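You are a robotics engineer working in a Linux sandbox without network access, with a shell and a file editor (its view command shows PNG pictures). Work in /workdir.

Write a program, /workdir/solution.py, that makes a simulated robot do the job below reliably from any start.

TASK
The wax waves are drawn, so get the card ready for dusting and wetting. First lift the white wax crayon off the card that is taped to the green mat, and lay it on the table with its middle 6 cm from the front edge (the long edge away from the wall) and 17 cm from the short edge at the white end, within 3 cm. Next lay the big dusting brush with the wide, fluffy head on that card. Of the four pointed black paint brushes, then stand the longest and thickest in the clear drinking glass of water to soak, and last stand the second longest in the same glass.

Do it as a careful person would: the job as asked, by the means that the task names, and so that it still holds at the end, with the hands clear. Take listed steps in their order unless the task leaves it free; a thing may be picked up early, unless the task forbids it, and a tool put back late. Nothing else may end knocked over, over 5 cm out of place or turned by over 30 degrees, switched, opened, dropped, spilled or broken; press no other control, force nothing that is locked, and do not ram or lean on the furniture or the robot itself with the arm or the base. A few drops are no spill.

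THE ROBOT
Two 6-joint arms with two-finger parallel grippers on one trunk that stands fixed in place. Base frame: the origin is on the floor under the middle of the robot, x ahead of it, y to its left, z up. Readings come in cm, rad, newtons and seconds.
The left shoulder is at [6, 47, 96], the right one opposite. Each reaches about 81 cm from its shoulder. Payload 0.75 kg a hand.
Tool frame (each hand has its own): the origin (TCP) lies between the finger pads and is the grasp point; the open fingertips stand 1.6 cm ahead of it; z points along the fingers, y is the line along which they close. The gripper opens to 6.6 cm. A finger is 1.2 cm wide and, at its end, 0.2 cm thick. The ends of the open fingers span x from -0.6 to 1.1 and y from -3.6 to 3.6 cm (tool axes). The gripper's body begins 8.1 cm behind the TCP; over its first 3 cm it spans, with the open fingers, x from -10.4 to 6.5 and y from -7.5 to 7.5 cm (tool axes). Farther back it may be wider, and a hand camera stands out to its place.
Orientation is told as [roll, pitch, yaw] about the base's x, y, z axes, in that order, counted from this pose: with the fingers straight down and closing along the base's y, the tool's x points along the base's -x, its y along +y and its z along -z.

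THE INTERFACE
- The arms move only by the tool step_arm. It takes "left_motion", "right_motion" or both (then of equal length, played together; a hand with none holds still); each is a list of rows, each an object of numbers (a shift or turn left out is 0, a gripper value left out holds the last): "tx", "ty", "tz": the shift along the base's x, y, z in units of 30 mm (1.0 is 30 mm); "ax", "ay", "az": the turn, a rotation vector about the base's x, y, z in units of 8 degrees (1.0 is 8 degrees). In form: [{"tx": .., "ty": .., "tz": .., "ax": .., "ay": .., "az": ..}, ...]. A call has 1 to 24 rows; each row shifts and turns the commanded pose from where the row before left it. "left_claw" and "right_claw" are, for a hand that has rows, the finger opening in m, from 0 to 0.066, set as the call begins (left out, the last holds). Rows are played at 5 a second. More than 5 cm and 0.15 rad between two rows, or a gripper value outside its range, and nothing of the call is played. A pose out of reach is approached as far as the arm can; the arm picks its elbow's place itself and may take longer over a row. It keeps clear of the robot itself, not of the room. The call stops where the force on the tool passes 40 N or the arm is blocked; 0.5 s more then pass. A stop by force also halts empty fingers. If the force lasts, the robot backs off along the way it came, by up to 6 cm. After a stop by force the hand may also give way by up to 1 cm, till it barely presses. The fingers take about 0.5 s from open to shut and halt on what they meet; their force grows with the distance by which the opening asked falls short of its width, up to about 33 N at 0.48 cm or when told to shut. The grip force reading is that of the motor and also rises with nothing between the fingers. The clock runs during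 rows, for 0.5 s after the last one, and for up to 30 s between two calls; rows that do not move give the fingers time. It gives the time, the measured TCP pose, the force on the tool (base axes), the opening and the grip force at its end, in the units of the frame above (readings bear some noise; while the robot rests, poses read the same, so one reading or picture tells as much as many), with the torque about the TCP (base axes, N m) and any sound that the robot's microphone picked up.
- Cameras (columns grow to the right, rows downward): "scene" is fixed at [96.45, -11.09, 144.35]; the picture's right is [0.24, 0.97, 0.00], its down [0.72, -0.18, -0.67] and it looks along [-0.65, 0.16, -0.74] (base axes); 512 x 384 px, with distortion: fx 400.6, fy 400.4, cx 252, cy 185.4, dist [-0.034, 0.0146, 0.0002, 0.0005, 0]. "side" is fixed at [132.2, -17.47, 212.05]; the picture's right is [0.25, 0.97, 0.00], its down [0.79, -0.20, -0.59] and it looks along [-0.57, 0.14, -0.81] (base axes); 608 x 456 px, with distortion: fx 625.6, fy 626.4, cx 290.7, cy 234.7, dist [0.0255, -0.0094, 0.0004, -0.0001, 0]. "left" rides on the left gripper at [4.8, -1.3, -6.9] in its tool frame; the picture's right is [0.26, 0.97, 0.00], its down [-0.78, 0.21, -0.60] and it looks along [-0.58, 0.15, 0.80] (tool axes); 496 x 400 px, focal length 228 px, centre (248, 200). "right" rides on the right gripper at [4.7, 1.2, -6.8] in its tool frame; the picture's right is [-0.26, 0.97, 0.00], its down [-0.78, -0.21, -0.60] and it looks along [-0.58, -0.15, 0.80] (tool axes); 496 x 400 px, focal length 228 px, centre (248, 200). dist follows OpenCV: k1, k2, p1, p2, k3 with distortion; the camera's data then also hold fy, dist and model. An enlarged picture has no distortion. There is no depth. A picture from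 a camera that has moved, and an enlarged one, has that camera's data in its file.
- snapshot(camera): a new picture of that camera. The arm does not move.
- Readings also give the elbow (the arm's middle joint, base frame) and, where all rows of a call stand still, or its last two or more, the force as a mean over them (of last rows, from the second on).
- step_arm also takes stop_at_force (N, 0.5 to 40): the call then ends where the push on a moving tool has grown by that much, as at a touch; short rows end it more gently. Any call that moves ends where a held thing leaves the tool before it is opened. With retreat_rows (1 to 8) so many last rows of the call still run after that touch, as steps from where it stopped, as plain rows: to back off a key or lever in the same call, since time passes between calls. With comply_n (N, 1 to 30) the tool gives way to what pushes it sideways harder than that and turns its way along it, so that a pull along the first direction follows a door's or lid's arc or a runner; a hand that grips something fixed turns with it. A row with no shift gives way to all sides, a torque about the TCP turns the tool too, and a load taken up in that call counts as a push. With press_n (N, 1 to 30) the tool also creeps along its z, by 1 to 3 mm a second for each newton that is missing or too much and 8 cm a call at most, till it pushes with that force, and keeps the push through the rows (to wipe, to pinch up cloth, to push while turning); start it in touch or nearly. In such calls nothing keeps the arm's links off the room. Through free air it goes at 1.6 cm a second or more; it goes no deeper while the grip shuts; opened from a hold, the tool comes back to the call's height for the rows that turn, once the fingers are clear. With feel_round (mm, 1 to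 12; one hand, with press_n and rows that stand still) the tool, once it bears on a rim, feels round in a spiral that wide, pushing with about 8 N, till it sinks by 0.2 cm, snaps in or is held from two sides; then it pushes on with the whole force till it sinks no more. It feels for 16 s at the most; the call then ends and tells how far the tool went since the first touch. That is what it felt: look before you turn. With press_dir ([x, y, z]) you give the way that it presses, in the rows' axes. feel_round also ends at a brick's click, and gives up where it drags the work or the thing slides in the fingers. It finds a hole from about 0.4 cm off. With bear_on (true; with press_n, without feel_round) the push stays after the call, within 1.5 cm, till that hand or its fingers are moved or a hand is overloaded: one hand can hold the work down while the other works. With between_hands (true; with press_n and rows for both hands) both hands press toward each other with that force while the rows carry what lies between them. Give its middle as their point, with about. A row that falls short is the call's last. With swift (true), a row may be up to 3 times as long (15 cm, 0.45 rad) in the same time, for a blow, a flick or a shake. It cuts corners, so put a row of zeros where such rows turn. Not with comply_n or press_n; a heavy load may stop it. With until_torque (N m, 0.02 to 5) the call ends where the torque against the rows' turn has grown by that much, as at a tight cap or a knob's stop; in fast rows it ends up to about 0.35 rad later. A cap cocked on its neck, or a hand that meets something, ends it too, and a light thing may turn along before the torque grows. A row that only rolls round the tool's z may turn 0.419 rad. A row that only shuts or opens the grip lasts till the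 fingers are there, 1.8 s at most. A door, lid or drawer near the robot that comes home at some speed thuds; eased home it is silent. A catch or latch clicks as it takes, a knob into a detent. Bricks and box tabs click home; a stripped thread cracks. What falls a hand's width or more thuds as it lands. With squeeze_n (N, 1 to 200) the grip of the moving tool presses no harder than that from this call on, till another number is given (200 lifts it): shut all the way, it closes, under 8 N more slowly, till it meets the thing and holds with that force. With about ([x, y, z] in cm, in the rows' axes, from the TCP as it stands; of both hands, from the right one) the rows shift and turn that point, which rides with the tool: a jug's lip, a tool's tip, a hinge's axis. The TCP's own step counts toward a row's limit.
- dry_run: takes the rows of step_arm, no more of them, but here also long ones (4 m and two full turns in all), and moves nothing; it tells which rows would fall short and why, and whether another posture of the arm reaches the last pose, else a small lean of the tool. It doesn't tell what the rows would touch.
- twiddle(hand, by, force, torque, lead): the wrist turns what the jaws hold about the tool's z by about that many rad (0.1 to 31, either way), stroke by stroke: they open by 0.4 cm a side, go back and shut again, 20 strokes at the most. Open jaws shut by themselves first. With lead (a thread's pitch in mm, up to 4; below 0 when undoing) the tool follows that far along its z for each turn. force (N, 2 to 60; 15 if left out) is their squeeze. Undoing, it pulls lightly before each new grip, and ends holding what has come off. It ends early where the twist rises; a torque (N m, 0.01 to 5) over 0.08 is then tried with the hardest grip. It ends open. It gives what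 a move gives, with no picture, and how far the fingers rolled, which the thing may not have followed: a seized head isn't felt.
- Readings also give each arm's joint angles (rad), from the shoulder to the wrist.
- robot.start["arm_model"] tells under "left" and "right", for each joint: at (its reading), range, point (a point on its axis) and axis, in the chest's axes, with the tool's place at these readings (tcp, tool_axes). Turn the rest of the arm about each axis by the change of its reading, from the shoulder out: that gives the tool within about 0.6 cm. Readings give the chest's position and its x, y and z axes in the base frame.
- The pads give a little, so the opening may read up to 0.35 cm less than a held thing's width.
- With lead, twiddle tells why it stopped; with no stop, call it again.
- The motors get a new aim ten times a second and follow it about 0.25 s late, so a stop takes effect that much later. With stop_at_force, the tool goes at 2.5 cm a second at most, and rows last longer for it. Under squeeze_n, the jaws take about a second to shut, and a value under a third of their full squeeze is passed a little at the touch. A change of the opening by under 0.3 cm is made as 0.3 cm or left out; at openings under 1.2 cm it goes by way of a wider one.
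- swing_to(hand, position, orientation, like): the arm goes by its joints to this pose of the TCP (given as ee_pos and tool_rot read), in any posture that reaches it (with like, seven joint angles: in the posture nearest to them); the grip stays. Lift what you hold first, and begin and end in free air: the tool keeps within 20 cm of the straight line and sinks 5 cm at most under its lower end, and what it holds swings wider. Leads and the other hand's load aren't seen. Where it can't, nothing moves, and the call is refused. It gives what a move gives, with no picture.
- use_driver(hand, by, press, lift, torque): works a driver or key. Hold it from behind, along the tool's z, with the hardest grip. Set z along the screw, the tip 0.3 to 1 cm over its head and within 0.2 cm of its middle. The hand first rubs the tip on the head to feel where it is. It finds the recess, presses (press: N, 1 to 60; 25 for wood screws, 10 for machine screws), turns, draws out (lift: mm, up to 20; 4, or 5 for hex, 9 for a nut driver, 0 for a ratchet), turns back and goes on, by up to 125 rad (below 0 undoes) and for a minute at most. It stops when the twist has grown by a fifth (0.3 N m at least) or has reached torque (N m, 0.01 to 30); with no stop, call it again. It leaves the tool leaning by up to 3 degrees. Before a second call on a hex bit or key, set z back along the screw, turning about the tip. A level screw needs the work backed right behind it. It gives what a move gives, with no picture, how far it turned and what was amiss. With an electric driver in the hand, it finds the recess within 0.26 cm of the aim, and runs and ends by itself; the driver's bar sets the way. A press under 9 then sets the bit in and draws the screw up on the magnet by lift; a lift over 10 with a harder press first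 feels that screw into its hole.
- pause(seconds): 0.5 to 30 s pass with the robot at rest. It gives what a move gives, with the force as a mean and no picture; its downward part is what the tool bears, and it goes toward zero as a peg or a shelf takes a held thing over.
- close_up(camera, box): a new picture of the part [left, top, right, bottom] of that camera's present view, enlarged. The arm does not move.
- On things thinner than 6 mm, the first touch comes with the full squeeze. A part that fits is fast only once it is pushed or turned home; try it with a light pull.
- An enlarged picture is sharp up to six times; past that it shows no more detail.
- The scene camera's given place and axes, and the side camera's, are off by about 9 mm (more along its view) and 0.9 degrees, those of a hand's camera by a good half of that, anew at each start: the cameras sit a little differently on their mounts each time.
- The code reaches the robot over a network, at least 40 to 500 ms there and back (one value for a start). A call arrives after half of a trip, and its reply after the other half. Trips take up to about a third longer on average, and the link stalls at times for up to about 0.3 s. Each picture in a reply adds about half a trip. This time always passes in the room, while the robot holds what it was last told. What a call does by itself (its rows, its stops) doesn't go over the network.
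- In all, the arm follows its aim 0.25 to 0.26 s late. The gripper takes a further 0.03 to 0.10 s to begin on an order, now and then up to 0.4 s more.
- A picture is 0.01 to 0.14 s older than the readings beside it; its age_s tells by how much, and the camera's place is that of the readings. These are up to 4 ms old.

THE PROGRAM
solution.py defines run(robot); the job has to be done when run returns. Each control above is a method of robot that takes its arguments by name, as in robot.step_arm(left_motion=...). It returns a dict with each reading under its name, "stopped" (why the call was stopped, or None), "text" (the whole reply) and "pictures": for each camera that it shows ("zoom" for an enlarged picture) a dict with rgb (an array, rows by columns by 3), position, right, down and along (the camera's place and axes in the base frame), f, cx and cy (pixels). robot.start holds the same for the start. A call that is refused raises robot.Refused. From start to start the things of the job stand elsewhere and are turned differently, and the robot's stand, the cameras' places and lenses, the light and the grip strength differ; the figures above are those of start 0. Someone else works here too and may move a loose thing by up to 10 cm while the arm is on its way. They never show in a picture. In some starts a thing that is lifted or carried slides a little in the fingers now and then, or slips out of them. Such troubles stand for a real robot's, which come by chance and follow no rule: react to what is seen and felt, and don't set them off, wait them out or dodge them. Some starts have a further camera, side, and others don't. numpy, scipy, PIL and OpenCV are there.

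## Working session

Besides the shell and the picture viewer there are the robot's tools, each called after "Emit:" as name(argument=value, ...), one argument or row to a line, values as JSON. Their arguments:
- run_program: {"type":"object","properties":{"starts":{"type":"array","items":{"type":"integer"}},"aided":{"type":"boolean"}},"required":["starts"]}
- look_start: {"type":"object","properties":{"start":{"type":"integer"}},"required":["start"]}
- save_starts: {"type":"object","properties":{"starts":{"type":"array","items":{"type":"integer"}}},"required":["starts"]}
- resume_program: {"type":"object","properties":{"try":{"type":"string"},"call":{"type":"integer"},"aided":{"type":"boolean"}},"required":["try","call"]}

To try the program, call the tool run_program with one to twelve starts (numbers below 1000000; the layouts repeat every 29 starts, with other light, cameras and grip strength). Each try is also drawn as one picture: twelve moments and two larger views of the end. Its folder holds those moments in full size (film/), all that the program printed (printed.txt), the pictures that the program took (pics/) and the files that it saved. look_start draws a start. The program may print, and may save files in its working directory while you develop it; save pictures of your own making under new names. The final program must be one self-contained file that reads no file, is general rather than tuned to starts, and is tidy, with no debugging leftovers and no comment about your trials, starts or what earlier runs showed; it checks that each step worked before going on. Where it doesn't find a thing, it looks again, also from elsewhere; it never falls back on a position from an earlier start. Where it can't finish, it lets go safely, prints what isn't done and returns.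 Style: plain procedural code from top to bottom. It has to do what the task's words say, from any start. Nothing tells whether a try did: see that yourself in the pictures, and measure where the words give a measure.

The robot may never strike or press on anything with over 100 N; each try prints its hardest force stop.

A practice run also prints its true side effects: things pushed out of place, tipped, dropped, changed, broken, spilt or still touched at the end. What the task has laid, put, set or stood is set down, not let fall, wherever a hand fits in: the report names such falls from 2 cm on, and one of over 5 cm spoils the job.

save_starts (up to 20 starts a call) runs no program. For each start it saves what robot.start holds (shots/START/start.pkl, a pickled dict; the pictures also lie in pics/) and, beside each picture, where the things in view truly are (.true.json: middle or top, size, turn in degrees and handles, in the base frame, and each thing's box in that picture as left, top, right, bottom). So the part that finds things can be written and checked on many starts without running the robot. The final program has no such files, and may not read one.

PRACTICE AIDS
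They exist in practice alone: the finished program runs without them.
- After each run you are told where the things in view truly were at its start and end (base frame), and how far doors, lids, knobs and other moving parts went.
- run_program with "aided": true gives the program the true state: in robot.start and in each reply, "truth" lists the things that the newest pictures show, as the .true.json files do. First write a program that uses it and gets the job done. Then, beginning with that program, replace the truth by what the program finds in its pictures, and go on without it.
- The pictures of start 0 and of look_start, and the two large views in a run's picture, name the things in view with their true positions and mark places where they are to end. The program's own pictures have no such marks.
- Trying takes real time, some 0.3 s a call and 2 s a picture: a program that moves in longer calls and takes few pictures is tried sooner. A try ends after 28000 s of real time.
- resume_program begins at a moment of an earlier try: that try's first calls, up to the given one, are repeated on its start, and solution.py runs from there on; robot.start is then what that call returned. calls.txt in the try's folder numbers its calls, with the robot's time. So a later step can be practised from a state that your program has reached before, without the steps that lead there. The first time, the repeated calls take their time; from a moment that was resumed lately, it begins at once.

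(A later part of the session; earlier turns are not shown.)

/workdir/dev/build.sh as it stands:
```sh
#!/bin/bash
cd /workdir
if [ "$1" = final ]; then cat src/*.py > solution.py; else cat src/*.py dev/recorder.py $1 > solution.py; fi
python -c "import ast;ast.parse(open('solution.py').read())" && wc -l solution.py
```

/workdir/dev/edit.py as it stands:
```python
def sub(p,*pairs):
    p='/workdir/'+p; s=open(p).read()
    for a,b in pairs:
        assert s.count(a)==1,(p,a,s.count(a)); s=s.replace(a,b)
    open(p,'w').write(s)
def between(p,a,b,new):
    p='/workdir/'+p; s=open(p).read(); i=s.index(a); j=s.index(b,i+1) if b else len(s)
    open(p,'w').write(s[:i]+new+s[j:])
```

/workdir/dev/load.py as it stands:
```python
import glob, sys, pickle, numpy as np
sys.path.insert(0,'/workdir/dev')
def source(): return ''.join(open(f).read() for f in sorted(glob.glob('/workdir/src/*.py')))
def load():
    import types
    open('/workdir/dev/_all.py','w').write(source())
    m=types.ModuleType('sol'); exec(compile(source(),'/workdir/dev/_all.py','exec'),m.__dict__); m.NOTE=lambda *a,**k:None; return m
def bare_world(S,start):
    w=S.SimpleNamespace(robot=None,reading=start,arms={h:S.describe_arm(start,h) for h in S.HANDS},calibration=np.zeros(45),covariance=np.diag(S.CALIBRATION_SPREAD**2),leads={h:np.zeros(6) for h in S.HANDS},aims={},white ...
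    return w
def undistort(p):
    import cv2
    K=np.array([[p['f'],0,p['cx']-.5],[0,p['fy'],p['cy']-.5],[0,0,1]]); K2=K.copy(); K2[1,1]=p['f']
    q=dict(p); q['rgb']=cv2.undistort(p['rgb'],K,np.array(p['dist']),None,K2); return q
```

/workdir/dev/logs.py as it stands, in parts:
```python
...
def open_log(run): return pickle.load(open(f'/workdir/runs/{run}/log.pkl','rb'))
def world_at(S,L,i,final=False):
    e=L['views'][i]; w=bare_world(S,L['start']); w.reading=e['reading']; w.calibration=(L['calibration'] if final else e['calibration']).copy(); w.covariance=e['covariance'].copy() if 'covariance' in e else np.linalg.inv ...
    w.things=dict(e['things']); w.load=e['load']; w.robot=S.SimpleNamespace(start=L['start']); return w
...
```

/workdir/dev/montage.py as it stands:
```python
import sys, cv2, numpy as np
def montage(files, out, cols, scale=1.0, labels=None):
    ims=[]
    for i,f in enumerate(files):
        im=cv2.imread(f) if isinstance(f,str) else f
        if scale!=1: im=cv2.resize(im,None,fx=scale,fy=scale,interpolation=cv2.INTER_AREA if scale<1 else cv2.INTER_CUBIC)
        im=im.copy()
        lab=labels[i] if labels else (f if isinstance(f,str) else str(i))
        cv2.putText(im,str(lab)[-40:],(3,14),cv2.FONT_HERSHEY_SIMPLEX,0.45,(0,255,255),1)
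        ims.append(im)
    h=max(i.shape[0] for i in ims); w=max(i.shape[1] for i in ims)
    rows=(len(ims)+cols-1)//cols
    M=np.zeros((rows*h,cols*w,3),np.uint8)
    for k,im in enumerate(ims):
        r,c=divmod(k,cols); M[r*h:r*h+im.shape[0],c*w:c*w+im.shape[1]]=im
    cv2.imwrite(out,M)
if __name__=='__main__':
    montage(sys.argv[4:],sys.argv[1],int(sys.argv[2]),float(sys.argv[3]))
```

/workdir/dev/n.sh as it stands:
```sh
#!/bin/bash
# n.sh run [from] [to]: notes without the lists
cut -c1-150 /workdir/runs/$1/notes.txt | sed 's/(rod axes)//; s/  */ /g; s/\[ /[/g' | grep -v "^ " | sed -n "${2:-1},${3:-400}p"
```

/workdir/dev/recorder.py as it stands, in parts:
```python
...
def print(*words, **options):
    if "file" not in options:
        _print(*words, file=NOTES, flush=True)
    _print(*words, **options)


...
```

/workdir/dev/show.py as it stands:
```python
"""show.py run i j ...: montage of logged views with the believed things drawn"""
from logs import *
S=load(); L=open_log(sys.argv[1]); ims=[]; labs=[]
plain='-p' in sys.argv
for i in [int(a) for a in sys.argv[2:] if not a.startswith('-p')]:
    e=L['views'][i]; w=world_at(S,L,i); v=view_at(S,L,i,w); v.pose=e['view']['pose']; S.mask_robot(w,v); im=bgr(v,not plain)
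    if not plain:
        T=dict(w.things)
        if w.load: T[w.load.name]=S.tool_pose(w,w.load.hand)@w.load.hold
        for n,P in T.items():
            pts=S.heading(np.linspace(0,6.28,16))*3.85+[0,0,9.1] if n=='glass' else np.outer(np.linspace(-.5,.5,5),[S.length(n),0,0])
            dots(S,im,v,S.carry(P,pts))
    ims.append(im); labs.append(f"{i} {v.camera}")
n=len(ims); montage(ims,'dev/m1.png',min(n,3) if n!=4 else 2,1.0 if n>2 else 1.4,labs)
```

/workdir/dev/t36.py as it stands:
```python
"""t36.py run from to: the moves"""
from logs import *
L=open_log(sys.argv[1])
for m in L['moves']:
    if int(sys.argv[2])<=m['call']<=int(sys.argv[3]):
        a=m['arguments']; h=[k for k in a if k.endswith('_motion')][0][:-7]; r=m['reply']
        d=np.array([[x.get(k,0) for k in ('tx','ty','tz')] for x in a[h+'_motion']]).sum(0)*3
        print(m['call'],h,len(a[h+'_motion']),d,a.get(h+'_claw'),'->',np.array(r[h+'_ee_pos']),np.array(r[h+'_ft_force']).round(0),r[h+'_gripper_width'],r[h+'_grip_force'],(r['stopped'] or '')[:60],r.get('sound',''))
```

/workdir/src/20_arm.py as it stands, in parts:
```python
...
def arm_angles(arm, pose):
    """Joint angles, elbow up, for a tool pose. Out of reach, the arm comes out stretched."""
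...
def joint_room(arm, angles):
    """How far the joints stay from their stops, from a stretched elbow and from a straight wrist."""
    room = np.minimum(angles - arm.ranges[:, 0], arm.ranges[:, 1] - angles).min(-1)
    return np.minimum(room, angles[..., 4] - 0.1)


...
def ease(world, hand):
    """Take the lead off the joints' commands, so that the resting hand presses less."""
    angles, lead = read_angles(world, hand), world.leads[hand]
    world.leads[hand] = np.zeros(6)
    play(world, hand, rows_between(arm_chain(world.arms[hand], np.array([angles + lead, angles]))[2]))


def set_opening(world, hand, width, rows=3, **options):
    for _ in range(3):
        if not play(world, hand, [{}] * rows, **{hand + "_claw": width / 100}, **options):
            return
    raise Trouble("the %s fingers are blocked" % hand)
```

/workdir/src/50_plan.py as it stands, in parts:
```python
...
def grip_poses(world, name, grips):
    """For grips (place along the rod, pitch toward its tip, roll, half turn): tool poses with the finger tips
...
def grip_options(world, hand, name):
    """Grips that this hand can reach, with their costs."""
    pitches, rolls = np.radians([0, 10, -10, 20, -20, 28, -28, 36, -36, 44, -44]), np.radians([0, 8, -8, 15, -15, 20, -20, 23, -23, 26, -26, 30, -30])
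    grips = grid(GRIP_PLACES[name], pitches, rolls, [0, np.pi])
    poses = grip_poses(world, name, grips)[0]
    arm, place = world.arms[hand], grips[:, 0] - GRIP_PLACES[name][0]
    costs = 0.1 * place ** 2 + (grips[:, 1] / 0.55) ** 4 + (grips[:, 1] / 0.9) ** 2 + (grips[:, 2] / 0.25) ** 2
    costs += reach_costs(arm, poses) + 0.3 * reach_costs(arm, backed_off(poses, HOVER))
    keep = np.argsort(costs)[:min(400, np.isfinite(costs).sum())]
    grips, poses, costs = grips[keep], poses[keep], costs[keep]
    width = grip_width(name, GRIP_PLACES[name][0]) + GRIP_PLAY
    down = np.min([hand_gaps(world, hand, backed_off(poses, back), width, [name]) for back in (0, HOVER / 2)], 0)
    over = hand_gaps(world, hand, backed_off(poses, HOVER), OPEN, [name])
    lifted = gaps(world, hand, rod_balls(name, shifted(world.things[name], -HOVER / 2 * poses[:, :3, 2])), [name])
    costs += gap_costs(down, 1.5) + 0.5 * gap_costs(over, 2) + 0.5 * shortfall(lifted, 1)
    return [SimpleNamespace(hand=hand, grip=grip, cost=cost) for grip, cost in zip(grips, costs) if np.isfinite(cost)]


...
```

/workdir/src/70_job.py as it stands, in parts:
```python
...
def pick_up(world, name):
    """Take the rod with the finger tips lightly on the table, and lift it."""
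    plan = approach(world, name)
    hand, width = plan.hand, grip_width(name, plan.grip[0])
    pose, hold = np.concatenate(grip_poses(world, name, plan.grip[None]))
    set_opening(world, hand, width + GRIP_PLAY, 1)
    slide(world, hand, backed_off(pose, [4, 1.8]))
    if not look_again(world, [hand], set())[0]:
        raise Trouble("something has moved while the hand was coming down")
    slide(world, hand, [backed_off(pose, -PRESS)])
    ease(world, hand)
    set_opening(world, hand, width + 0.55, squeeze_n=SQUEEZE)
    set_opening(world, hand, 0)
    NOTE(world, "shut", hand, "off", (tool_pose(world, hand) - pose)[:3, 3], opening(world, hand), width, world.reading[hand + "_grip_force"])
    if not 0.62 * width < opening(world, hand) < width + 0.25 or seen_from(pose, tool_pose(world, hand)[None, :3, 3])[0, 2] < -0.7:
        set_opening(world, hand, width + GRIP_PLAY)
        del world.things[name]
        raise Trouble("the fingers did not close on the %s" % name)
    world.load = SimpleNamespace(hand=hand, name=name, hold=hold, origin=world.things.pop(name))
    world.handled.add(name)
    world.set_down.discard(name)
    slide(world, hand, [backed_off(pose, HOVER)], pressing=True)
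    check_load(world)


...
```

Emit:
run_program(
  starts=[15,16,17,18],
  aided=true,
)

```text
start 15: the program ran to its end; ended at 477 s after 237 calls; force stops 0; side effects: none; picture: runs/018_start15/film.png
truly, at the start (base frame, cm): white wax crayon middle [60.6, -7.0, 76.7], turned 124.0 degrees; front of the craft table top [85.2, -35.0, 76.0], turned -45.0 degrees; soft dusting brush middle [49.5, -1.4, 77.0], turned 45.0 degrees; watercolour card middle [62.0, -7.2, 76.2], turned -45.0 degrees; thick paint brush middle [53.1, 14.8, 76.6], turned -45.0 degrees; brush glass top [36.6, 15.4, 77.2], turned -107.0 degrees; medium paint brush middle [45.9, 4.0, 76.4], turned -135.0 degrees; brush glass middle [36.6, 15.4, 80.6], turned -107.0 degrees; bottom-edge tape strip middle [57.1, -12.0, 76.2], turned -45.0 degrees; left-edge tape strip middle [58.3, -3.2, 76.3], turned -135.0 degrees; small craft mat middle [62.2, -7.1, 76.1], turned -45.0 degrees; flat greeting card middle [64.3, 19.1, 76.0], turned -48.0 degrees; right-edge tape strip middle [66.0, -10.9, 76.3], turned -134.0 degrees; top-edge tape strip middle [66.9, -2.3, 76.2], turned -45.0 degrees
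truly, at the end (base frame, cm): white wax crayon middle [38.6, 1.4, 76.4], turned -141.0 degrees; soft dusting brush middle [59.6, -9.3, 77.3], turned 44.0 degrees; watercolour card middle [61.3, -7.4, 76.2], turned -45.0 degrees; thick paint brush middle [33.2, 14.2, 86.2], turned 19.0 degrees; brush glass top [36.6, 15.4, 77.2], turned -107.0 degrees; medium paint brush middle [33.5, 15.4, 85.3], turned 18.0 degrees; brush glass middle [36.6, 15.4, 80.6], turned -107.0 degrees; wiping cloth middle [41.8, 67.0, 88.3], its own corners [[27.5, 67.3, 88.3], [41.0, 52.9, 88.3], [55.5, 66.5, 88.4], [42.0, 80.9, 88.3]], 100% lying open
Trying again, as the fingers did not close on the white crayon.
The job is done.
cpu 43.5 pictures 98 MB 488

start 16: the program ran to its end; ended at 296 s after 197 calls; force stops 0; side effects: none; picture: runs/018_start16/film.png
truly, at the start (base frame, cm): white wax crayon middle [60.6, -7.0, 76.7], turned 124.0 degrees; front of the craft table top [85.2, -35.0, 76.0], turned -45.0 degrees; soft dusting brush middle [50.5, 0.4, 77.0], turned 52.0 degrees; watercolour card middle [62.0, -7.2, 76.2], turned -45.0 degrees; thick paint brush middle [53.1, 14.8, 76.6], turned -45.0 degrees; brush glass top [33.9, 10.9, 77.2], turned -128.0 degrees; medium paint brush middle [41.1, 3.5, 76.4], turned 66.0 degrees; brush glass middle [33.9, 10.9, 80.6], turned -128.0 degrees; flat greeting card middle [64.3, 19.1, 76.0], turned -48.0 degrees; bottom-edge tape strip middle [57.1, -12.0, 76.2], turned -45.0 degrees; left-edge tape strip middle [58.3, -3.2, 76.3], turned -135.0 degrees; small craft mat middle [62.2, -7.1, 76.1], turned -45.0 degrees; right-edge tape strip middle [66.0, -10.9, 76.3], turned -134.0 degrees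; top-edge tape strip middle [66.9, -2.3, 76.2], turned -45.0 degrees
truly, at the end (base frame, cm): white wax crayon middle [37.3, 1.1, 76.4], turned -110.0 degrees; soft dusting brush middle [60.9, -8.5, 77.2], turned 44.0 degrees; watercolour card middle [61.6, -7.5, 76.2], turned -46.0 degrees; thick paint brush middle [34.4, 14.5, 86.2], turned -93.0 degrees; brush glass top [33.9, 10.9, 77.2], turned -129.0 degrees; medium paint brush middle [36.4, 9.1, 85.2], turned 159.0 degrees; brush glass middle [33.9, 10.9, 80.6], turned -129.0 degrees
Trying again, as the fingers did not close on the white crayon.
The job is done.
cpu 33.5 pictures 84 MB 482

start 17: the program ran to its end; ended at 286 s after 180 calls; force stops 0; side effects: none; picture: runs/018_start17/film.png
truly, at the start (base frame, cm): white wax crayon middle [37.9, -17.8, 76.7], turned 79.0 degrees; front of the craft table top [35.5, -55.0, 76.0], turned -90.0 degrees; soft dusting brush middle [31.1, -7.0, 77.0], turned -162.0 degrees; watercolour card middle [38.8, -18.9, 76.2], turned -90.0 degrees; thick paint brush middle [50.3, 6.1, 76.6], turned 86.0 degrees; brush glass top [38.7, 14.3, 77.2], turned 6.0 degrees; medium paint brush middle [34.2, 3.7, 76.4], turned -24.0 degrees; brush glass middle [38.7, 14.3, 80.6], turned 6.0 degrees; right-edge tape strip middle [38.9, -24.4, 76.3], turned -180.0 degrees; bottom-edge tape strip middle [31.8, -18.9, 76.2], turned -90.0 degrees; small craft mat middle [39.0, -19.0, 76.1], turned -90.0 degrees; left-edge tape strip middle [39.0, -13.5, 76.3], turned 180.0 degrees; top-edge tape strip middle [45.7, -18.9, 76.2], turned -90.0 degrees; practice card middle [61.0, -16.0, 76.0], turned -86.0 degrees; fine paint brush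 middle [62.2, -32.7, 76.3], turned 4.0 degrees; flat greeting card middle [59.0, -2.0, 76.0], turned -93.0 degrees
truly, at the end (base frame, cm): white wax crayon middle [28.2, 1.9, 76.4], turned -40.0 degrees; soft dusting brush middle [38.3, -19.6, 77.2], turned -1.0 degrees; watercolour card middle [39.2, -19.4, 76.2], turned -90.0 degrees; thick paint brush middle [41.8, 16.4, 86.2], turned -144.0 degrees; brush glass top [38.7, 14.3, 77.2], turned 6.0 degrees; medium paint brush middle [37.5, 11.5, 85.2], turned 82.0 degrees; right-edge tape strip middle [39.4, -24.8, 76.3], turned -179.0 degrees; brush glass middle [38.7, 14.3, 80.6], turned 6.0 degrees; bottom-edge tape strip middle [32.3, -19.3, 76.2], turned -90.0 degrees; small craft mat middle [39.4, -19.5, 76.1], turned -90.0 degrees; left-edge tape strip middle [39.4, -13.9, 76.3], turned 180.0 degrees; top-edge tape strip middle [46.2, -19.4, 76.2], turned -90.0 degrees
The job is done.
cpu 26.5 pictures 76 MB 356

start 18: the program ran to its end; ended at 352 s after 222 calls; force stops 0; side effects: none; picture: runs/018_start18/film.png
truly, at the start (base frame, cm): white wax crayon middle [60.6, -7.0, 76.7], turned 124.0 degrees; front of the craft table top [85.2, -35.0, 76.0], turned -45.0 degrees; soft dusting brush middle [49.5, -1.4, 77.0], turned 45.0 degrees; watercolour card middle [62.0, -7.2, 76.2], turned -45.0 degrees; thick paint brush middle [54.7, 15.3, 76.6], turned 133.0 degrees; brush glass top [43.1, 13.6, 77.2], turned -88.0 degrees; medium paint brush middle [46.0, 5.0, 76.4], turned 45.0 degrees; brush glass middle [43.1, 13.6, 80.6], turned -88.0 degrees; left-edge tape strip middle [58.3, -3.2, 76.3], turned -135.0 degrees; bottom-edge tape strip middle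 [57.1, -12.0, 76.2], turned -45.0 degrees; flat greeting card middle [64.3, 19.1, 76.0], turned -48.0 degrees; small craft mat middle [62.2, -7.1, 76.1], turned -45.0 degrees; top-edge tape strip middle [66.9, -2.3, 76.2], turned -45.0 degrees
truly, at the end (base frame, cm): white wax crayon middle [38.5, 2.6, 76.4], turned 42.0 degrees; front of the craft table top [85.2, -35.0, 76.0], turned -45.0 degrees; soft dusting brush middle [59.6, -9.8, 77.3], turned 44.0 degrees; watercolour card middle [61.3, -7.8, 76.2], turned -46.0 degrees; thick paint brush middle [46.0, 15.9, 86.2], turned -135.0 degrees; brush glass top [43.1, 13.6, 77.2], turned -88.0 degrees; medium paint brush middle [41.2, 11.3, 85.1], turned 58.0 degrees; wiping cloth middle [41.8, 67.0, 88.3], its own corners [[27.5, 67.3, 88.3], [41.0, 52.9, 88.3], [55.5, 66.5, 88.4], [42.0, 80.9, 88.3]], 100% lying open; brush glass middle [43.1, 13.6, 80.6], turned -88.0 degrees
Trying again, as the fingers did not close on the white crayon.
Trying again, as the fingers did not close on the white crayon.
The job is done.
cpu 38.9 pictures 93 MB 494
```

```bash
cd /workdir; for s in 15 16 18; do echo == $s; dev/n.sh 018_start$s | sed -n '/plan white/,/plan dust/p' | grep -v "round set\|assumed"; done; python dev/t36.py 018_start18 36 50; grep -h "plan white\|shut right" runs/017_start12/notes.txt | head -2
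```

```text
== 15
[35 v16 86s] plan white crayon right -1.0 [10. -26. 0.] 7.29
[39 v18 103s] own white crayon q 0.74 shown 1.00 err [-0.48 -0.02 -0.08] yaw 127.7/124.0 pitch 0.0/0
[48 v20 118s] shut right off [0.51 0.37 0.77] 0.0 0.8 0.1
Trying again, as the fingers did not close on the white crayon.
[50 v20 122s] leg right off [-0.38 -0.16 -1.73] turn [-0.88 1.25 0.04]
[55 v23 128s] calibrate right 168 178 28.4
[56 v24 128s] search scene white crayon q 0.98 shown 1.00 err [0.62 0.03 -0.08] yaw -52.8/126.0 pitch 0.0/27
[56 v24 128s] plan white crayon right -1.0 [10. 26. 0.] 7.49
[60 v26 142s] own white crayon q 0.84 shown 1.00 err [1.12 -0.13 -0.08] yaw -55.1/126.0 pitch 0.0/27
[69 v28 157s] shut right off [0.26 0.22 0.28] 0.76 0.8 23.5
[78 v32 173s] release white crayon q 0.00 shown 0.00 err [0.23 -0.15 0.32] yaw 39.1/-141.0 pitch 0.7/72
[86 v35 184s] plan dusting brush right -3.5 [20. 0. 0.] 1.83
== 16
[30 v16 57s] plan white crayon right 1.0 [-10. 26. 180.] 7.18
[34 v18 73s] own white crayon q 0.73 shown 1.00 err [0.44 -0.16 -0.08] yaw -52.3/124.0 pitch -0.0/0
[43 v20 83s] shut right off [0.36 0.19 0.61] 0.0 0.8 5.2
Trying again, as the fingers did not close on the white crayon.
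[45 v20 87s] leg right off [-0.35 -0.03 -1.71] turn [-0.56 1.49 0.25]
[51 v24 92s] search scene white crayon q 0.95 shown 1.00 err [0.68 0.14 -0.08] yaw -54.2/126.0 pitch 0.0/136
[51 v24 92s] plan white crayon right -1.0 [10. 30. 0.] 7.99
[55 v26 105s] own white crayon q 0.80 shown 1.00 err [1.1 0.08 -0.08] yaw -55.7/126.0 pitch 0.0/136
[64 v28 117s] shut right off [0.29 0.25 0.32] 0.74 0.8 22.9
[74 v32 132s] release white crayon q 0.00 shown 0.00 err [0.51 -0.07 0.48] yaw 70.3/-110.0 pitch 0.9/158
[82 v35 143s] plan dusting brush right -2.0 [28. 0. 0.] 2.23
== 18
[35 v16 78s] plan white crayon right 1.0 [-10. 30. 180.] 8.26
[39 v18 93s] own white crayon q 0.64 shown 1.00 err [0.41 -0.17 -0.08] yaw -54.1/124.0 pitch -0.0/0
[48 v20 104s] shut right off [0.48 0.23 0.69] 0.0 0.8 0.1
Trying again, as the fingers did not close on the white crayon.
[50 v20 109s] leg right off [-0.29 -0.01 -1.66] turn [-0.87 1.49 0.1 ]
[56 v24 115s] search scene white crayon q 0.99 shown 1.00 err [0.6 -0.07 -0.08] yaw -55.9/124.0 pitch 0.0/2
[56 v24 115s] plan white crayon right 1.0 [-10. 30. 180.] 7.88
[59 v26 124s] own white crayon q 0.62 shown 1.00 err [0.5 -0.22 -0.08] yaw -55.1/124.0 pitch 0.0/2
[64 v28 130s] follow scene white crayon q 0.50 shown 1.00 err [0.55 0.23 -0.08] yaw -57.8/124.0 pitch 0.0/2
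[64 v28 130s] follow right white crayon q 0.55 shown 1.00 err [0.38 0.01 -0.08] yaw -51.4/124.0 pitch 0.0/2
[65 v29 130s] search scene white crayon q 0.71 shown 1.00 err [0.6 0.18 -0.08] yaw -58.1/124.0 pitch 0.0/2
[69 v29 138s] shut right off [0.53 0.24 0.66] 0.0 0.8 0.1
Trying again, as the fingers did not close on the white crayon.
[71 v29 142s] leg right off [-0.37 -0.06 -1.62] turn [-0.92 1.34 0.09]
[77 v33 149s] search scene white crayon q 0.97 shown 1.00 err [0.56 0.19 -0.08] yaw -55.7/124.0 pitch 0.0/57
[77 v33 149s] plan white crayon right 1.0 [-10. 30. 180.] 8.08
[80 v35 156s] own white crayon q 0.63 shown 1.00 err [0.42 0.09 -0.08] yaw -56.0/124.0 pitch -0.0/57
[89 v37 168s] shut right off [0.23 0.16 0.34] 0.74 0.8 23.3
[98 v41 183s] release white crayon q 0.00 shown 0.00 err [0.99 0.02 0.5 ] yaw -139.9/40.0 pitch -0.7/43
[106 v44 193s] plan dusting brush right -2.0 [28. 0. 0.] 2.2
36 right 24 [ 26.04  23.   -29.62] None -> [ 58.36 -13.77  83.52] [-18.  -9.   3.] 6.59 0.0  
37 right 3 [ 0.26  2.11 -1.68] None -> [ 58.69 -11.68  81.77] [-19. -11.   3.] 6.59 0.0  
40 right 1 [0 0 0] 0.023 -> [ 58.78 -11.65  81.79] [-16. -10.   3.] 2.3 0.2  
41 right 4 [ 0.95  1.14 -0.92] None -> [ 59.66 -10.55  80.81] [-14. -10.   4.] 2.3 0.1  
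42 right 4 [ 0.67  0.8  -1.91] None -> [60.26 -9.78 78.92] [-22. -13.   4.] 2.3 0.0  
45 right 4 [ 0.78  1.04 -1.75] None -> [61.43 -8.63 77.99] [-24. -15.   9.] 2.28 0.0  
46 right 1 [ 0.25 -0.02  0.88] None -> [61.45 -8.61 78.01] [-22. -11.   4.] 2.28 0.1  
47 right 3 [0 0 0] 0.013500000000000002 -> [61.44 -8.63 77.99] [-7. -5.  4.] 1.31 0.0  
48 right 3 [0 0 0] 0.0 -> [61.47 -8.62 78.11] [-4. -4.  4.] 0.0 0.1  
49 right 3 [0 0 0] 0.023 -> [61.46 -8.62 78.03] [15.  8. -0.] 2.3 0.1  
50 right 9 [-1.94 -2.84  6.33] None -> [ 59.07 -11.4   81.89] [24. 14. -6.] 2.3 0.1  
[33 v16 72s] plan white crayon right -1.0 [ 10. -26.   0.] 7.69
[45 v20 102s] shut right off [0.24 0.19 0.36] 0.73 0.8 24.3
```

```bash
cd /workdir; export OPENBLAS_NUM_THREADS=1; cat dev/t13.py; cat > /tmp/t.py <<'EOF'
from logs import *
S=load(); L=open_log('018_start18'); w=world_at(S,L,16); w.reading=L['views'][15]['reading']
o=sorted(S.grip_options(w,'right',S.CRAYON),key=lambda o:o.cost)
for x in o[:30]:
    P=S.grip_poses(w,S.CRAYON,x.grip[None])[0][0]; a=S.arm_angles(w.arms['right'],P)
    print(x.grip[0],np.degrees(x.grip[1:]),round(x.cost,2),a,round(S.joint_room(w.arms['right'],a),3))
print(w.arms['right'].ranges)
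EOF
PYTHONPATH=dev python /tmp/t.py
```

```text
from fake import *
from logs import NAMES,true_pose
import time
S=load()
def setup(s):
    w,T=fake_world(S,s); w.soaked=set()
    for h in S.HANDS: S.watch(w,h,S.work_area(w))
    for n,t in T.items():
        if n in NAMES and n!='thin paint brush':
            m=NAMES[n]; P=true_pose(S,t)
            w.things[m]=S.shifted(P,[0,0,-4.6]) if m=='glass' else S.lying(w,m,P[None,:3,3],np.radians([t['yaw']]))[0]
    return w
if __name__=='__main__':
  for s in range(int(sys.argv[1]),int(sys.argv[2])):
    w=setup(s); out=f'{s:2d}'
    for n in (S.CRAYON,S.DUSTER,S.THICK,S.MEDIUM):
        t=time.time()
        try: o=S.plan_grip(w,n)
        except S.Trouble as e: out+=' | FAIL'; continue
        P,H=S.grip_poses(w,n,o.grip[None]); rod,c=S.plan_delivery(w,o.hand,n,H[0]); arm=w.arms[o.hand]
        D=rod@np.linalg.inv(H[0])
        out+=f" | {o.hand[0]} s{o.grip[0]:.1f} p{np.degrees(o.grip[1]):.0f} r{np.degrees(o.grip[2]):.0f} c{o.cost:.1f}+{c:.1f} j{S.joint_room(arm,S.arm_angles(arm,P[0])):.2f},{S.joint_room(arm,S.arm_angles(arm,D)):.2f} g{S.hand_gaps(w,o.hand,P[0],2.4,[n]):.1f},{S.hand_gaps(w,o.hand,D,2,[n]):.1f}"
        if n==S.CRAYON: out+=f" d{np.linalg.norm((rod[:3,3]-S.crayon_goal(w))[:2]):.1f}"
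        if n in (S.THICK,S.MEDIUM):
            out+=f" l{np.degrees(np.arccos(-rod[2,0])):.0f} t{np.degrees(np.arccos(-D[2,2])):.0f}"
            b=np.arctan2(-rod[1,0],-rod[0,0]); rod=S.standing(n,w.things['glass'],*np.array([[b],[.68],[2.9],[0]]))[0]
        out+=f" {time.time()-t:.0f}s"
        w.things[n]=rod
    print(out,flush=True)Traceback (most recent call last):
  File "/tmp/t.py", line 1, in <module>
    from logs import *
  File "/workdir/dev/logs.py", line 2, in <module>
    import cv2, truth as TR
ModuleNotFoundError: No module named 'cv2'
```

```bash
cd /workdir; export OPENBLAS_NUM_THREADS=1; cp /tmp/t.py dev/t37.py; python dev/t37.py
```

```text
0.0 [ 0. 30.  0.] 7.88 [ 0.62  1.11  0.77 -0.01  0.74  1.58] 0.116
0.0 [  0.  30. 180.] 7.89 [ 0.64  1.11  0.77 -0.02  0.74 -1.54] 0.115
1.0 [  0.  30. 180.] 7.98 [ 0.62  1.11  0.77 -0.    0.74 -1.56] 0.116
1.0 [ 0. 30.  0.] 7.98 [0.61 1.11 0.77 0.01 0.74 1.56] 0.116
-1.0 [ 0. 30.  0.] 8.0 [ 0.64  1.11  0.77 -0.02  0.74  1.61] 0.115
-1.0 [  0.  30. 180.] 8.02 [ 0.65  1.11  0.77 -0.03  0.74 -1.51] 0.113
0.0 [-10.  30. 180.] 8.11 [ 0.57  1.12  0.76  0.28  0.77 -1.81] 0.105
-1.0 [-10.  30. 180.] 8.18 [ 0.59  1.12  0.76  0.27  0.77 -1.79] 0.107
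0.0 [10. 30.  0.] 8.22 [ 0.69  1.12  0.74 -0.3   0.79  1.85] 0.098
0.0 [-10.  30.   0.] 8.24 [0.56 1.13 0.74 0.29 0.78 1.31] 0.096
1.0 [10. 30.  0.] 8.26 [ 0.67  1.12  0.75 -0.29  0.78  1.83] 0.102
1.0 [-10.  30. 180.] 8.26 [ 0.55  1.12  0.75  0.29  0.78 -1.83] 0.102
-1.0 [-10.  30.   0.] 8.3 [0.58 1.12 0.75 0.28 0.77 1.34] 0.099
0.0 [ 10.  30. 180.] 8.37 [ 0.7   1.13  0.73 -0.31  0.8  -1.28] 0.088
1.0 [ 10.  30. 180.] 8.4 [ 0.68  1.13  0.74 -0.3   0.79 -1.3 ] 0.093
-1.0 [10. 30.  0.] 8.4 [ 0.7   1.13  0.73 -0.31  0.8   1.87] 0.093
1.0 [-10.  30.   0.] 8.4 [0.54 1.13 0.74 0.3  0.79 1.29] 0.093
-1.0 [ 10.  30. 180.] 8.57 [ 0.72  1.14  0.71 -0.31  0.81 -1.26] 0.082
[[-3.05  3.05]
 [-1.82  1.22]
 [ 0.2   3.11]
 [-3.05  3.05]
 [-1.83  2.2 ]
 [-3.05  3.05]]
```

```bash
cd /workdir; cat > /tmp/e.py <<'EOF'
import sys; sys.path.insert(0,'/workdir/dev')
from edit import *
sub('src/70_job.py',('''    ease(world, hand)
    set_opening(world, hand, width + 0.55, squeeze''','''    if abs(plan.grip[2]) < 0.2:  # a hand that leans sideways has to sink on while its lower finger draws in
        ease(world, hand)
    set_opening(world, hand, width + 0.55, squeeze'''))
sub('src/50_plan.py',('''    costs = 0.1 * place ** 2 + (grips[:, 1] / 0.55) ** 4 + (grips[:, 1] / 0.9) ** 2 + (grips[:, 2] / 0.25) ** 2
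''','''    pitch, roll = np.abs(grips[:, 1:3].T)
    costs = 0.1 * place ** 2 + (pitch / 0.55) ** 4 + (pitch / 0.9) ** 2 + (roll / 0.25) ** 2 + 25 * pitch * roll ** 2
'''))
EOF
python /tmp/e.py; dev/build.sh; dev/n.sh 018_start15 | sed -n '/plan dust/,$p' | grep -v "round set\|assumed"
```

```text
1643 solution.py
[86 v35 184s] plan dusting brush right -3.5 [20. 0. 0.] 1.83
[89 v37 191s] own dusting brush q 0.80 shown 1.00 err [1.73 -0.18 0. ] yaw 45.7/45.0 pitch 2.9/3
[98 v39 206s] shut right off [0.27 0.34 0.3 ] 1.68 1.68 19.3
[107 v43 219s] release dusting brush q 0.00 shown 0.00 err [0.46 -0.09 0.19] yaw 45.7/45.0 pitch 3.1/9
[115 v46 231s] plan longest paint brush left -2.5 [10. 0. 0.] 0.34
[119 v48 242s] own longest paint q 0.80 shown 0.94 err [0.43 0.11 -0.05] yaw -44.9/-45.0 pitch -0.0/0
[128 v50 257s] shut left off [0.2 -0.09 0.12] 0.96 1.04 20.5
[136 v55 267s] hold scene 0.0 0.04 longest paint q 0.12 shown 0.69 err [-0.11 0.36 0.67] yaw 12.0/18.0 pitch -62.0/62
[136 v55 267s] hold right 0.5 0.0 longest paint q 0.93 shown 0.69 err [0.11 0.06 0.06] yaw 15.6/18.0 pitch -58.3/62
[146 v61 281s] release longest paint q 0.00 shown 0.00 err [0.14 0.27 0.01] yaw 14.3/17.0 pitch -60.2/64
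[157 v65 298s] standing left longest paint q 0.79 shown 1.00 err [0.07 -0.05 0. ] yaw 16.0/18.0 pitch -53.1/60
[158 v65 302s] plan second longest paint brush left -2.0 [0. 8. 0.] 1.77
[162 v67 310s] own second longest q 0.90 shown 0.88 err [0.14 -0.07 0.02] yaw -135.0/-135.0 pitch 0.6/1
[171 v69 325s] shut left off [-0.27 0.11 0.15] 0.72 0.77 26.6
[172 v69 328s] leg left off [-0.56 0.46 -1.68] turn [1.44 1.88 0.22]
[180 v74 338s] hold scene 0.0 0.0 second longest q 0.17 shown 0.71 err [0.05 0.19 0.61] yaw 8.6/16.0 pitch -68.2/72
[180 v74 338s] hold right 0.0 0.0 second longest q 0.60 shown 0.41 err [0.09 -0.28 0.08] yaw 18.7/16.0 pitch -65.9/72
[190 v80 354s] release second longest q 0.00 shown 0.00 err [-0.07 0.01 0.21] yaw 13.6/13.0 pitch -64.2/73
[201 v84 371s] standing left longest paint q 0.34 shown 1.00 err [-0.04 -0.03 -0.15] yaw 20.1/19.0 pitch -53.1/60
[201 v84 371s] standing left second longest q 0.08 shown 1.00 err [0.03 -0.12 -0.17] yaw 18.4/18.0 pitch -53.4/54
[205 v86 379s] search scene second longest none
[205 v86 379s] search right second longest none
[209 v87 396s] standing left second longest q 0.15 shown 1.00 err [0.16 -0.31 -0.14] yaw 13.2/18.0 pitch -52.6/54
[213 v89 404s] search scene second longest none
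[213 v89 404s] search left second longest none
[217 v90 421s] standing right second longest q -0.21 shown 1.00 err [0.16 -0.31 -0.14] yaw 13.2/18.0 pitch -52.6/54
[221 v92 429s] search scene second longest none
[221 v92 429s] search left second longest none
[225 v93 445s] standing left second longest q -0.04 shown 1.00 err [0.06 -0.15 -0.13] yaw 18.4/18.0 pitch -53.4/54
[229 v95 453s] search scene second longest none
[229 v95 453s] search right second longest none
[232 v96 462s] standing left second longest q 0.11 shown 1.00 err [0.01 -0.01 -0.09] yaw 19.4/18.0 pitch -54.0/54
[236 v98 471s] search scene second longest none
[236 v98 471s] search left second longest none
[237 v98 477s] round {'second longest paint brush'}
The job is done.
cpu 43.5 pictures 98 MB 488
```

Emit:
run_program(
  starts=[19,20,21,23],
  aided=true,
)

```text
start 19: the program ran to its end; ended at 299 s after 200 calls; force stops 1, the hardest at 40 N; side effects: none; picture: runs/019_start19/film.png
truly, at the start (base frame, cm): white wax crayon middle [60.6, -7.0, 76.7], turned 124.0 degrees; front of the craft table top [85.2, -35.0, 76.0], turned -45.0 degrees; soft dusting brush middle [50.1, -3.8, 77.0], turned 49.0 degrees; watercolour card middle [62.0, -7.2, 76.2], turned -45.0 degrees; thick paint brush middle [53.1, 14.8, 76.6], turned -45.0 degrees; brush glass top [40.1, 15.1, 77.2], turned 84.0 degrees; medium paint brush middle [43.7, 1.7, 76.4], turned 44.0 degrees; brush glass middle [40.1, 15.1, 80.6], turned 84.0 degrees; bottom-edge tape strip middle [57.1, -12.0, 76.2], turned -45.0 degrees; left-edge tape strip middle [58.3, -3.2, 76.3], turned -135.0 degrees; small craft mat middle [62.2, -7.1, 76.1], turned -45.0 degrees; flat greeting card middle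 [64.3, 19.1, 76.0], turned -48.0 degrees; right-edge tape strip middle [66.0, -10.9, 76.3], turned -134.0 degrees
truly, at the end (base frame, cm): white wax crayon middle [39.1, 2.4, 76.4], turned 41.0 degrees; soft dusting brush middle [60.1, -9.0, 77.3], turned 46.0 degrees; watercolour card middle [61.6, -7.1, 76.2], turned -44.0 degrees; thick paint brush middle [43.7, 15.7, 86.2], turned -160.0 degrees; brush glass top [40.1, 15.1, 77.2], turned 84.0 degrees; medium paint brush middle [48.9, 20.8, 81.3], turned 38.0 degrees; brush glass middle [40.1, 15.1, 80.6], turned 84.0 degrees
   call 43 STOPPED stopped in row 4 (right hand): the force on the tool passed its limit at 40 N (the readings are from after the stop); the commanded pose is now the measured one
Trying again, as the right hand was stopped (stopped in row 4 (right hand): the force on the tool passed its limit at 40 N (the readings are from after the stop); the commanded pose is now the measured one).
The job is done.
cpu 30.0 pictures 89 MB 436

start 20: the program ran to its end; ended at 404 s after 222 calls; force stops 0; side effects: none; picture: runs/019_start20/film.png
truly, at the start (base frame, cm): white wax crayon middle [37.9, -17.8, 76.7], turned 79.0 degrees; soft dusting brush middle [31.0, -5.1, 77.0], turned 0.0 degrees; watercolour card middle [38.8, -18.9, 76.2], turned -90.0 degrees; thick paint brush middle [48.9, 5.8, 76.6], turned -94.0 degrees; brush glass top [35.8, 12.2, 77.2], turned 66.0 degrees; medium paint brush middle [35.6, -0.4, 76.4], turned -3.0 degrees; brush glass middle [35.8, 12.2, 80.6], turned 66.0 degrees; bottom-edge tape strip middle [31.8, -18.9, 76.2], turned -90.0 degrees; left-edge tape strip middle [39.0, -13.5, 76.3], turned 180.0 degrees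; small craft mat middle [39.0, -19.0, 76.1], turned -90.0 degrees; right-edge tape strip middle [38.9, -24.4, 76.3], turned -180.0 degrees; top-edge tape strip middle [45.7, -18.9, 76.2], turned -90.0 degrees; practice card middle [61.0, -16.0, 76.0], turned -86.0 degrees; flat greeting card middle [59.0, -2.0, 76.0], turned -93.0 degrees; fine paint brush middle [62.2, -32.7, 76.3], turned 4.0 degrees
truly, at the end (base frame, cm): white wax crayon middle [28.8, 4.0, 76.4], turned -11.0 degrees; soft dusting brush middle [38.4, -19.0, 77.2], turned -1.0 degrees; watercolour card middle [39.6, -18.7, 76.2], turned -90.0 degrees; thick paint brush middle [37.4, 15.5, 86.2], turned -124.0 degrees; brush glass top [35.8, 12.2, 77.2], turned 66.0 degrees; medium paint brush middle [39.1, 13.3, 85.7], turned -152.0 degrees; bottom-edge tape strip middle [32.7, -18.7, 76.2], turned -90.0 degrees; right-edge tape strip middle [39.7, -24.2, 76.3], turned -180.0 degrees; brush glass middle [35.8, 12.2, 80.6], turned 66.0 degrees; small craft mat middle [39.8, -18.8, 76.1], turned -90.0 degrees; left-edge tape strip middle [39.8, -13.3, 76.3], turned 180.0 degrees; top-edge tape strip middle [46.6, -18.8, 76.2], turned -90.0 degrees
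   call 78 STOPPED stopped in row 8 (right hand): the held thing left the tool; the commanded pose is now the measured one
Trying again, as the right hand was stopped (stopped in row 8 (right hand): the held thing left the tool; the commanded pose is now the measured one).
   call 126 STOPPED stopped in row 8 (left hand): the held thing left the tool; the commanded pose is now the measured one
Trying again, as the left hand was stopped (stopped in row 8 (left hand): the held thing left the tool; the commanded pose is now the measured one).
The job is done.
cpu 30.6 pictures 92 MB 428

start 21: the program ran to its end; ended at 286 s after 187 calls; force stops 0; side effects: none; picture: runs/019_start21/film.png
truly, at the start (base frame, cm): white wax crayon middle [60.6, -7.0, 76.7], turned 124.0 degrees; front of the craft table top [85.2, -35.0, 76.0], turned -45.0 degrees; soft dusting brush middle [48.9, -1.1, 77.0], turned 38.0 degrees; watercolour card middle [62.0, -7.2, 76.2], turned -45.0 degrees; thick paint brush middle [53.1, 14.8, 76.6], turned -45.0 degrees; brush glass top [38.0, 18.9, 77.2], turned -142.0 degrees; medium paint brush middle [39.2, 2.4, 76.4], turned 41.0 degrees; brush glass middle [38.0, 18.9, 80.6], turned -142.0 degrees; flat greeting card middle [64.3, 19.1, 76.0], turned -48.0 degrees; left-edge tape strip middle [58.3, -3.2, 76.3], turned -135.0 degrees; small craft mat middle [62.2, -7.1, 76.1], turned -45.0 degrees; top-edge tape strip middle [66.9, -2.3, 76.2], turned -45.0 degrees; bottom-edge tape strip middle [57.1, -12.0, 76.2], turned -45.0 degrees; hello stamp middle [70.0, 38.9, 77.3], turned -57.0 degrees
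truly, at the end (base frame, cm): white wax crayon middle [40.5, 0.3, 76.4], turned 40.0 degrees; front of the craft table top [85.2, -35.0, 76.0], turned -45.0 degrees; soft dusting brush middle [60.3, -8.9, 77.2], turned 44.0 degrees; watercolour card middle [61.7, -7.3, 76.2], turned -46.0 degrees; thick paint brush middle [41.0, 21.0, 86.2], turned -149.0 degrees; brush glass top [38.0, 18.9, 77.2], turned -142.0 degrees; medium paint brush middle [35.6, 16.8, 85.3], turned 63.0 degrees; brush glass middle [38.0, 18.9, 80.6], turned -142.0 degrees; wiping cloth middle [41.8, 67.0, 88.3], its own corners [[27.5, 67.3, 88.3], [41.0, 52.9, 88.3], [55.5, 66.5, 88.4], [42.0, 80.9, 88.3]], 100% lying open
Trying again, as something has moved while the hand was on its way.
The job is done.
cpu 28.9 pictures 82 MB 454

start 23: the program ran to its end; ended at 267 s after 177 calls; force stops 0; side effects: none; picture: runs/019_start23/film.png
truly, at the start (base frame, cm): white wax crayon middle [60.6, -7.0, 76.7], turned 124.0 degrees; front of the craft table top [85.2, -35.0, 76.0], turned -45.0 degrees; soft dusting brush middle [49.9, 0.0, 77.0], turned -130.0 degrees; watercolour card middle [62.0, -7.2, 76.2], turned -45.0 degrees; thick paint brush middle [48.9, 26.8, 76.6], turned -109.0 degrees; brush glass top [34.9, 13.1, 77.2], turned 101.0 degrees; medium paint brush middle [42.5, 2.7, 76.4], turned 31.0 degrees; brush glass middle [34.9, 13.1, 80.6], turned 101.0 degrees; bottom-edge tape strip middle [57.1, -12.0, 76.2], turned -45.0 degrees; left-edge tape strip middle [58.3, -3.2, 76.3], turned -135.0 degrees; small craft mat middle [62.2, -7.1, 76.1], turned -45.0 degrees; right-edge tape strip middle [66.0, -10.9, 76.3], turned -134.0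 degrees; flat greeting card middle [64.3, 19.1, 76.0], turned -48.0 degrees; top-edge tape strip middle [66.9, -2.3, 76.2], turned -45.0 degrees; hello stamp middle [70.0, 38.9, 77.3], turned -57.0 degrees
truly, at the end (base frame, cm): white wax crayon middle [38.7, 2.9, 76.4], turned 29.0 degrees; front of the craft table top [85.2, -35.0, 76.0], turned -45.0 degrees; soft dusting brush middle [61.7, -7.0, 77.2], turned -134.0 degrees; watercolour card middle [60.8, -7.5, 76.2], turned -45.0 degrees; thick paint brush middle [31.7, 11.3, 86.2], turned 34.0 degrees; brush glass top [34.9, 13.1, 77.2], turned 101.0 degrees; medium paint brush middle [37.9, 13.4, 85.1], turned -163.0 degrees; brush glass middle [34.9, 13.1, 80.6], turned 101.0 degrees
The job is done.
cpu 23.6 pictures 76 MB 340
```

```bash
cd /workdir; dev/n.sh 019_start19 | sed -n '/plan second/,$p' | grep -v "round set"; python dev/t36.py 019_start19 38 45; python dev/t36.py 019_start19 170 192
```

```text
[149 v65 229s] plan second longest paint brush right -3.5 [20. 0. 0.] 1.03
[152 v67 233s] own second longest q 0.79 shown 1.00 err [0.42 -0.24 0.02] yaw 43.7/44.0 pitch 0.6/1
[161 v69 244s] shut right off [0.21 0.33 0.46] 0.66 0.68 24.4
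[169 v74 253s] hold scene 0.0 0.04 second longest q 0.30 shown 0.71 err [0.13 -0.17 0.17] yaw -1.9/-8.0 pitch -66.9/80
[169 v74 253s] hold left 0.0 -0.6 second longest q 0.96 shown 0.50 err [1.33 -0.14 1.59] yaw -59.4/-8.0 pitch -33.4/80
[169 v74 253s] assumed second longest q 0.00 shown 0.00 err [0.14 0.15 0.3 ] yaw -9.1/-8.0 pitch -64.4/80
[178 v79 269s] hold scene 6.0 -0.56 second longest q 0.00 shown 0.00 err [8.28 0.11 2.32] yaw -134.8/33.0 pitch -33.4/107
[178 v79 269s] hold left 6.0 -0.6 second longest q 0.00 shown 0.00 err [8.68 0.14 2.3 ] yaw -134.9/33.0 pitch -29.6/107
[178 v79 269s] assumed second longest q 0.00 shown 0.00 err [0.95 0.06 1.41] yaw -132.0/33.0 pitch -64.2/107
[188 v85 280s] release second longest q 0.00 shown 0.00 err [1.04 -0.04 1.45] yaw -134.4/39.0 pitch -64.3/107
[199 v89 296s] standing left longest paint q 0.78 shown 1.00 err [-0.2 -0.03 -0.15] yaw -162.4/-160.0 pitch -53.3/65
[199 v89 296s] standing left second longest q 0.36 shown 1.00 err [0.38 -1.94 8.04] yaw -127.3/38.0 pitch -55.7/134
The job is done.
cpu 30.0 pictures 89 MB 436
38 right 1 [0 0 0] 0.023 -> [ 59.05 -10.47  81.84] [-20. -11.   2.] 2.3 0.0  
39 right 4 [ 1.21  1.72 -0.6 ] None -> [60.41 -8.95 81.15] [-26. -17.   3.] 2.3 0.1  
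40 right 4 [ 0.46  0.68 -1.9 ] None -> [60.88 -8.12 79.33] [-23. -14.   2.] 2.3 0.0  
43 right 4 [ 0.32  0.74 -1.83] None -> [61.57 -7.26 78.68] [27. 17.  0.] 2.3 0.1 stopped in row 4 (right hand): the force on the tool passed  
44 right 9 [-1.27 -2.61  6.6 ] None -> [60.21 -9.69 83.96] [29. 17. -4.] 2.3 0.1  
45 right 19 [-36.13 -23.37  29.91] None -> [ 24.8  -32.86 117.21] [2. 4. 8.] 2.3 0.1  
170 right 24 [ 8.47 -3.73  0.12] None -> [42.99  9.17 99.6 ] [ -9. -17.  -1.] 0.66 24.4  
171 right 24 [0.53 6.73 4.32] None -> [ 43.84  16.02 104.12] [ -7. -12.   3.] 0.66 24.5  
172 right 6 [-1.46  1.99 -5.33] None -> [42.23 18.13 99.17] [0. 4. 5.] 0.66 24.2  
173 left 7 [1.82 5.29 1.91] None -> [ 24.42  33.82 114.56] [ 1. -3. -9.] 6.59 0.1  
179 right 5 [ 0.5  -0.65  1.59] None -> [42.6  17.72 98.21] [ 6. 12. -3.] 0.66 24.0  
180 right 7 [-0.8  -0.23 -4.7 ] None -> [42.02 17.23 96.01] [3. 3. 5.] 0.66 24.0  
184 right 6 [-0.58 -0.65 -4.22] None -> [41.48 16.54 91.72] [2. 4. 5.] 0.66 24.3  
188 right 5 [-0.47 -0.44 -2.94] None -> [40.83 16.12 88.66] [4. 3. 4.] 0.66 24.4  
189 right 1 [0.25 0.13 1.34] None -> [40.83 16.09 88.51] [-1. -3. -1.] 0.66 23.9  
190 right 5 [0 0 0] 0.0166 -> [40.83 16.1  88.54] [-1. -2.  2.] 1.68 0.0  
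191 right 9 [-4.77 -4.76  1.  ] None -> [36.38 11.35 88.48] [  7.  16. -10.] 1.68 0.0  
192 right 18 [-12.44 -38.37  23.62] None -> [ 23.81 -26.72 115.6 ] [5. 3. 5.] 1.68 0.0  
```

View /workdir/runs/019_start19/film.png

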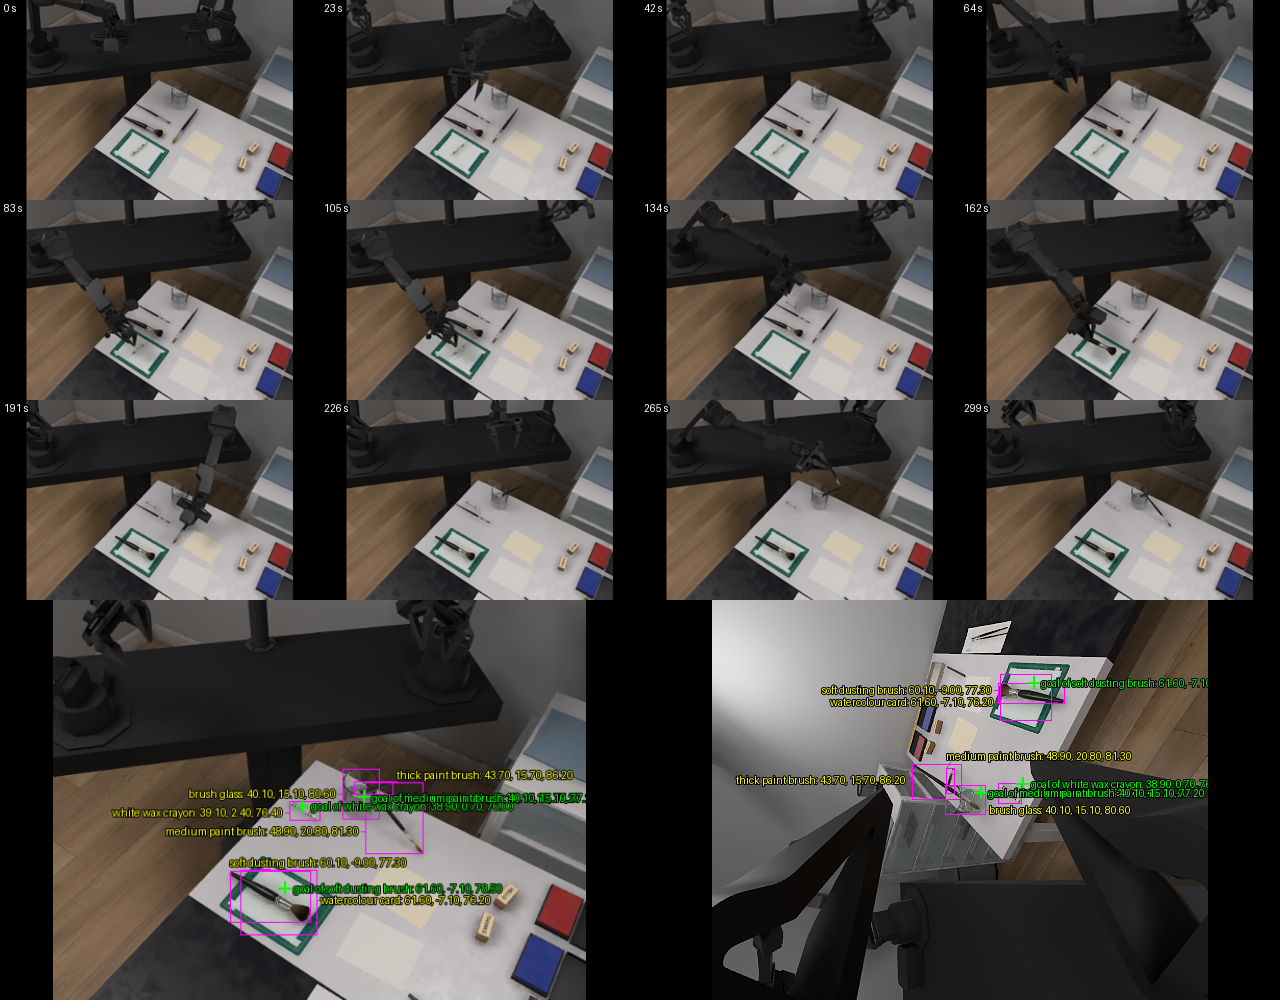

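```bash
cd /workdir; export OPENBLAS_NUM_THREADS=1; python dev/show.py 019_start19 72 73 77 78 82 88
```

```text
(no output)
```

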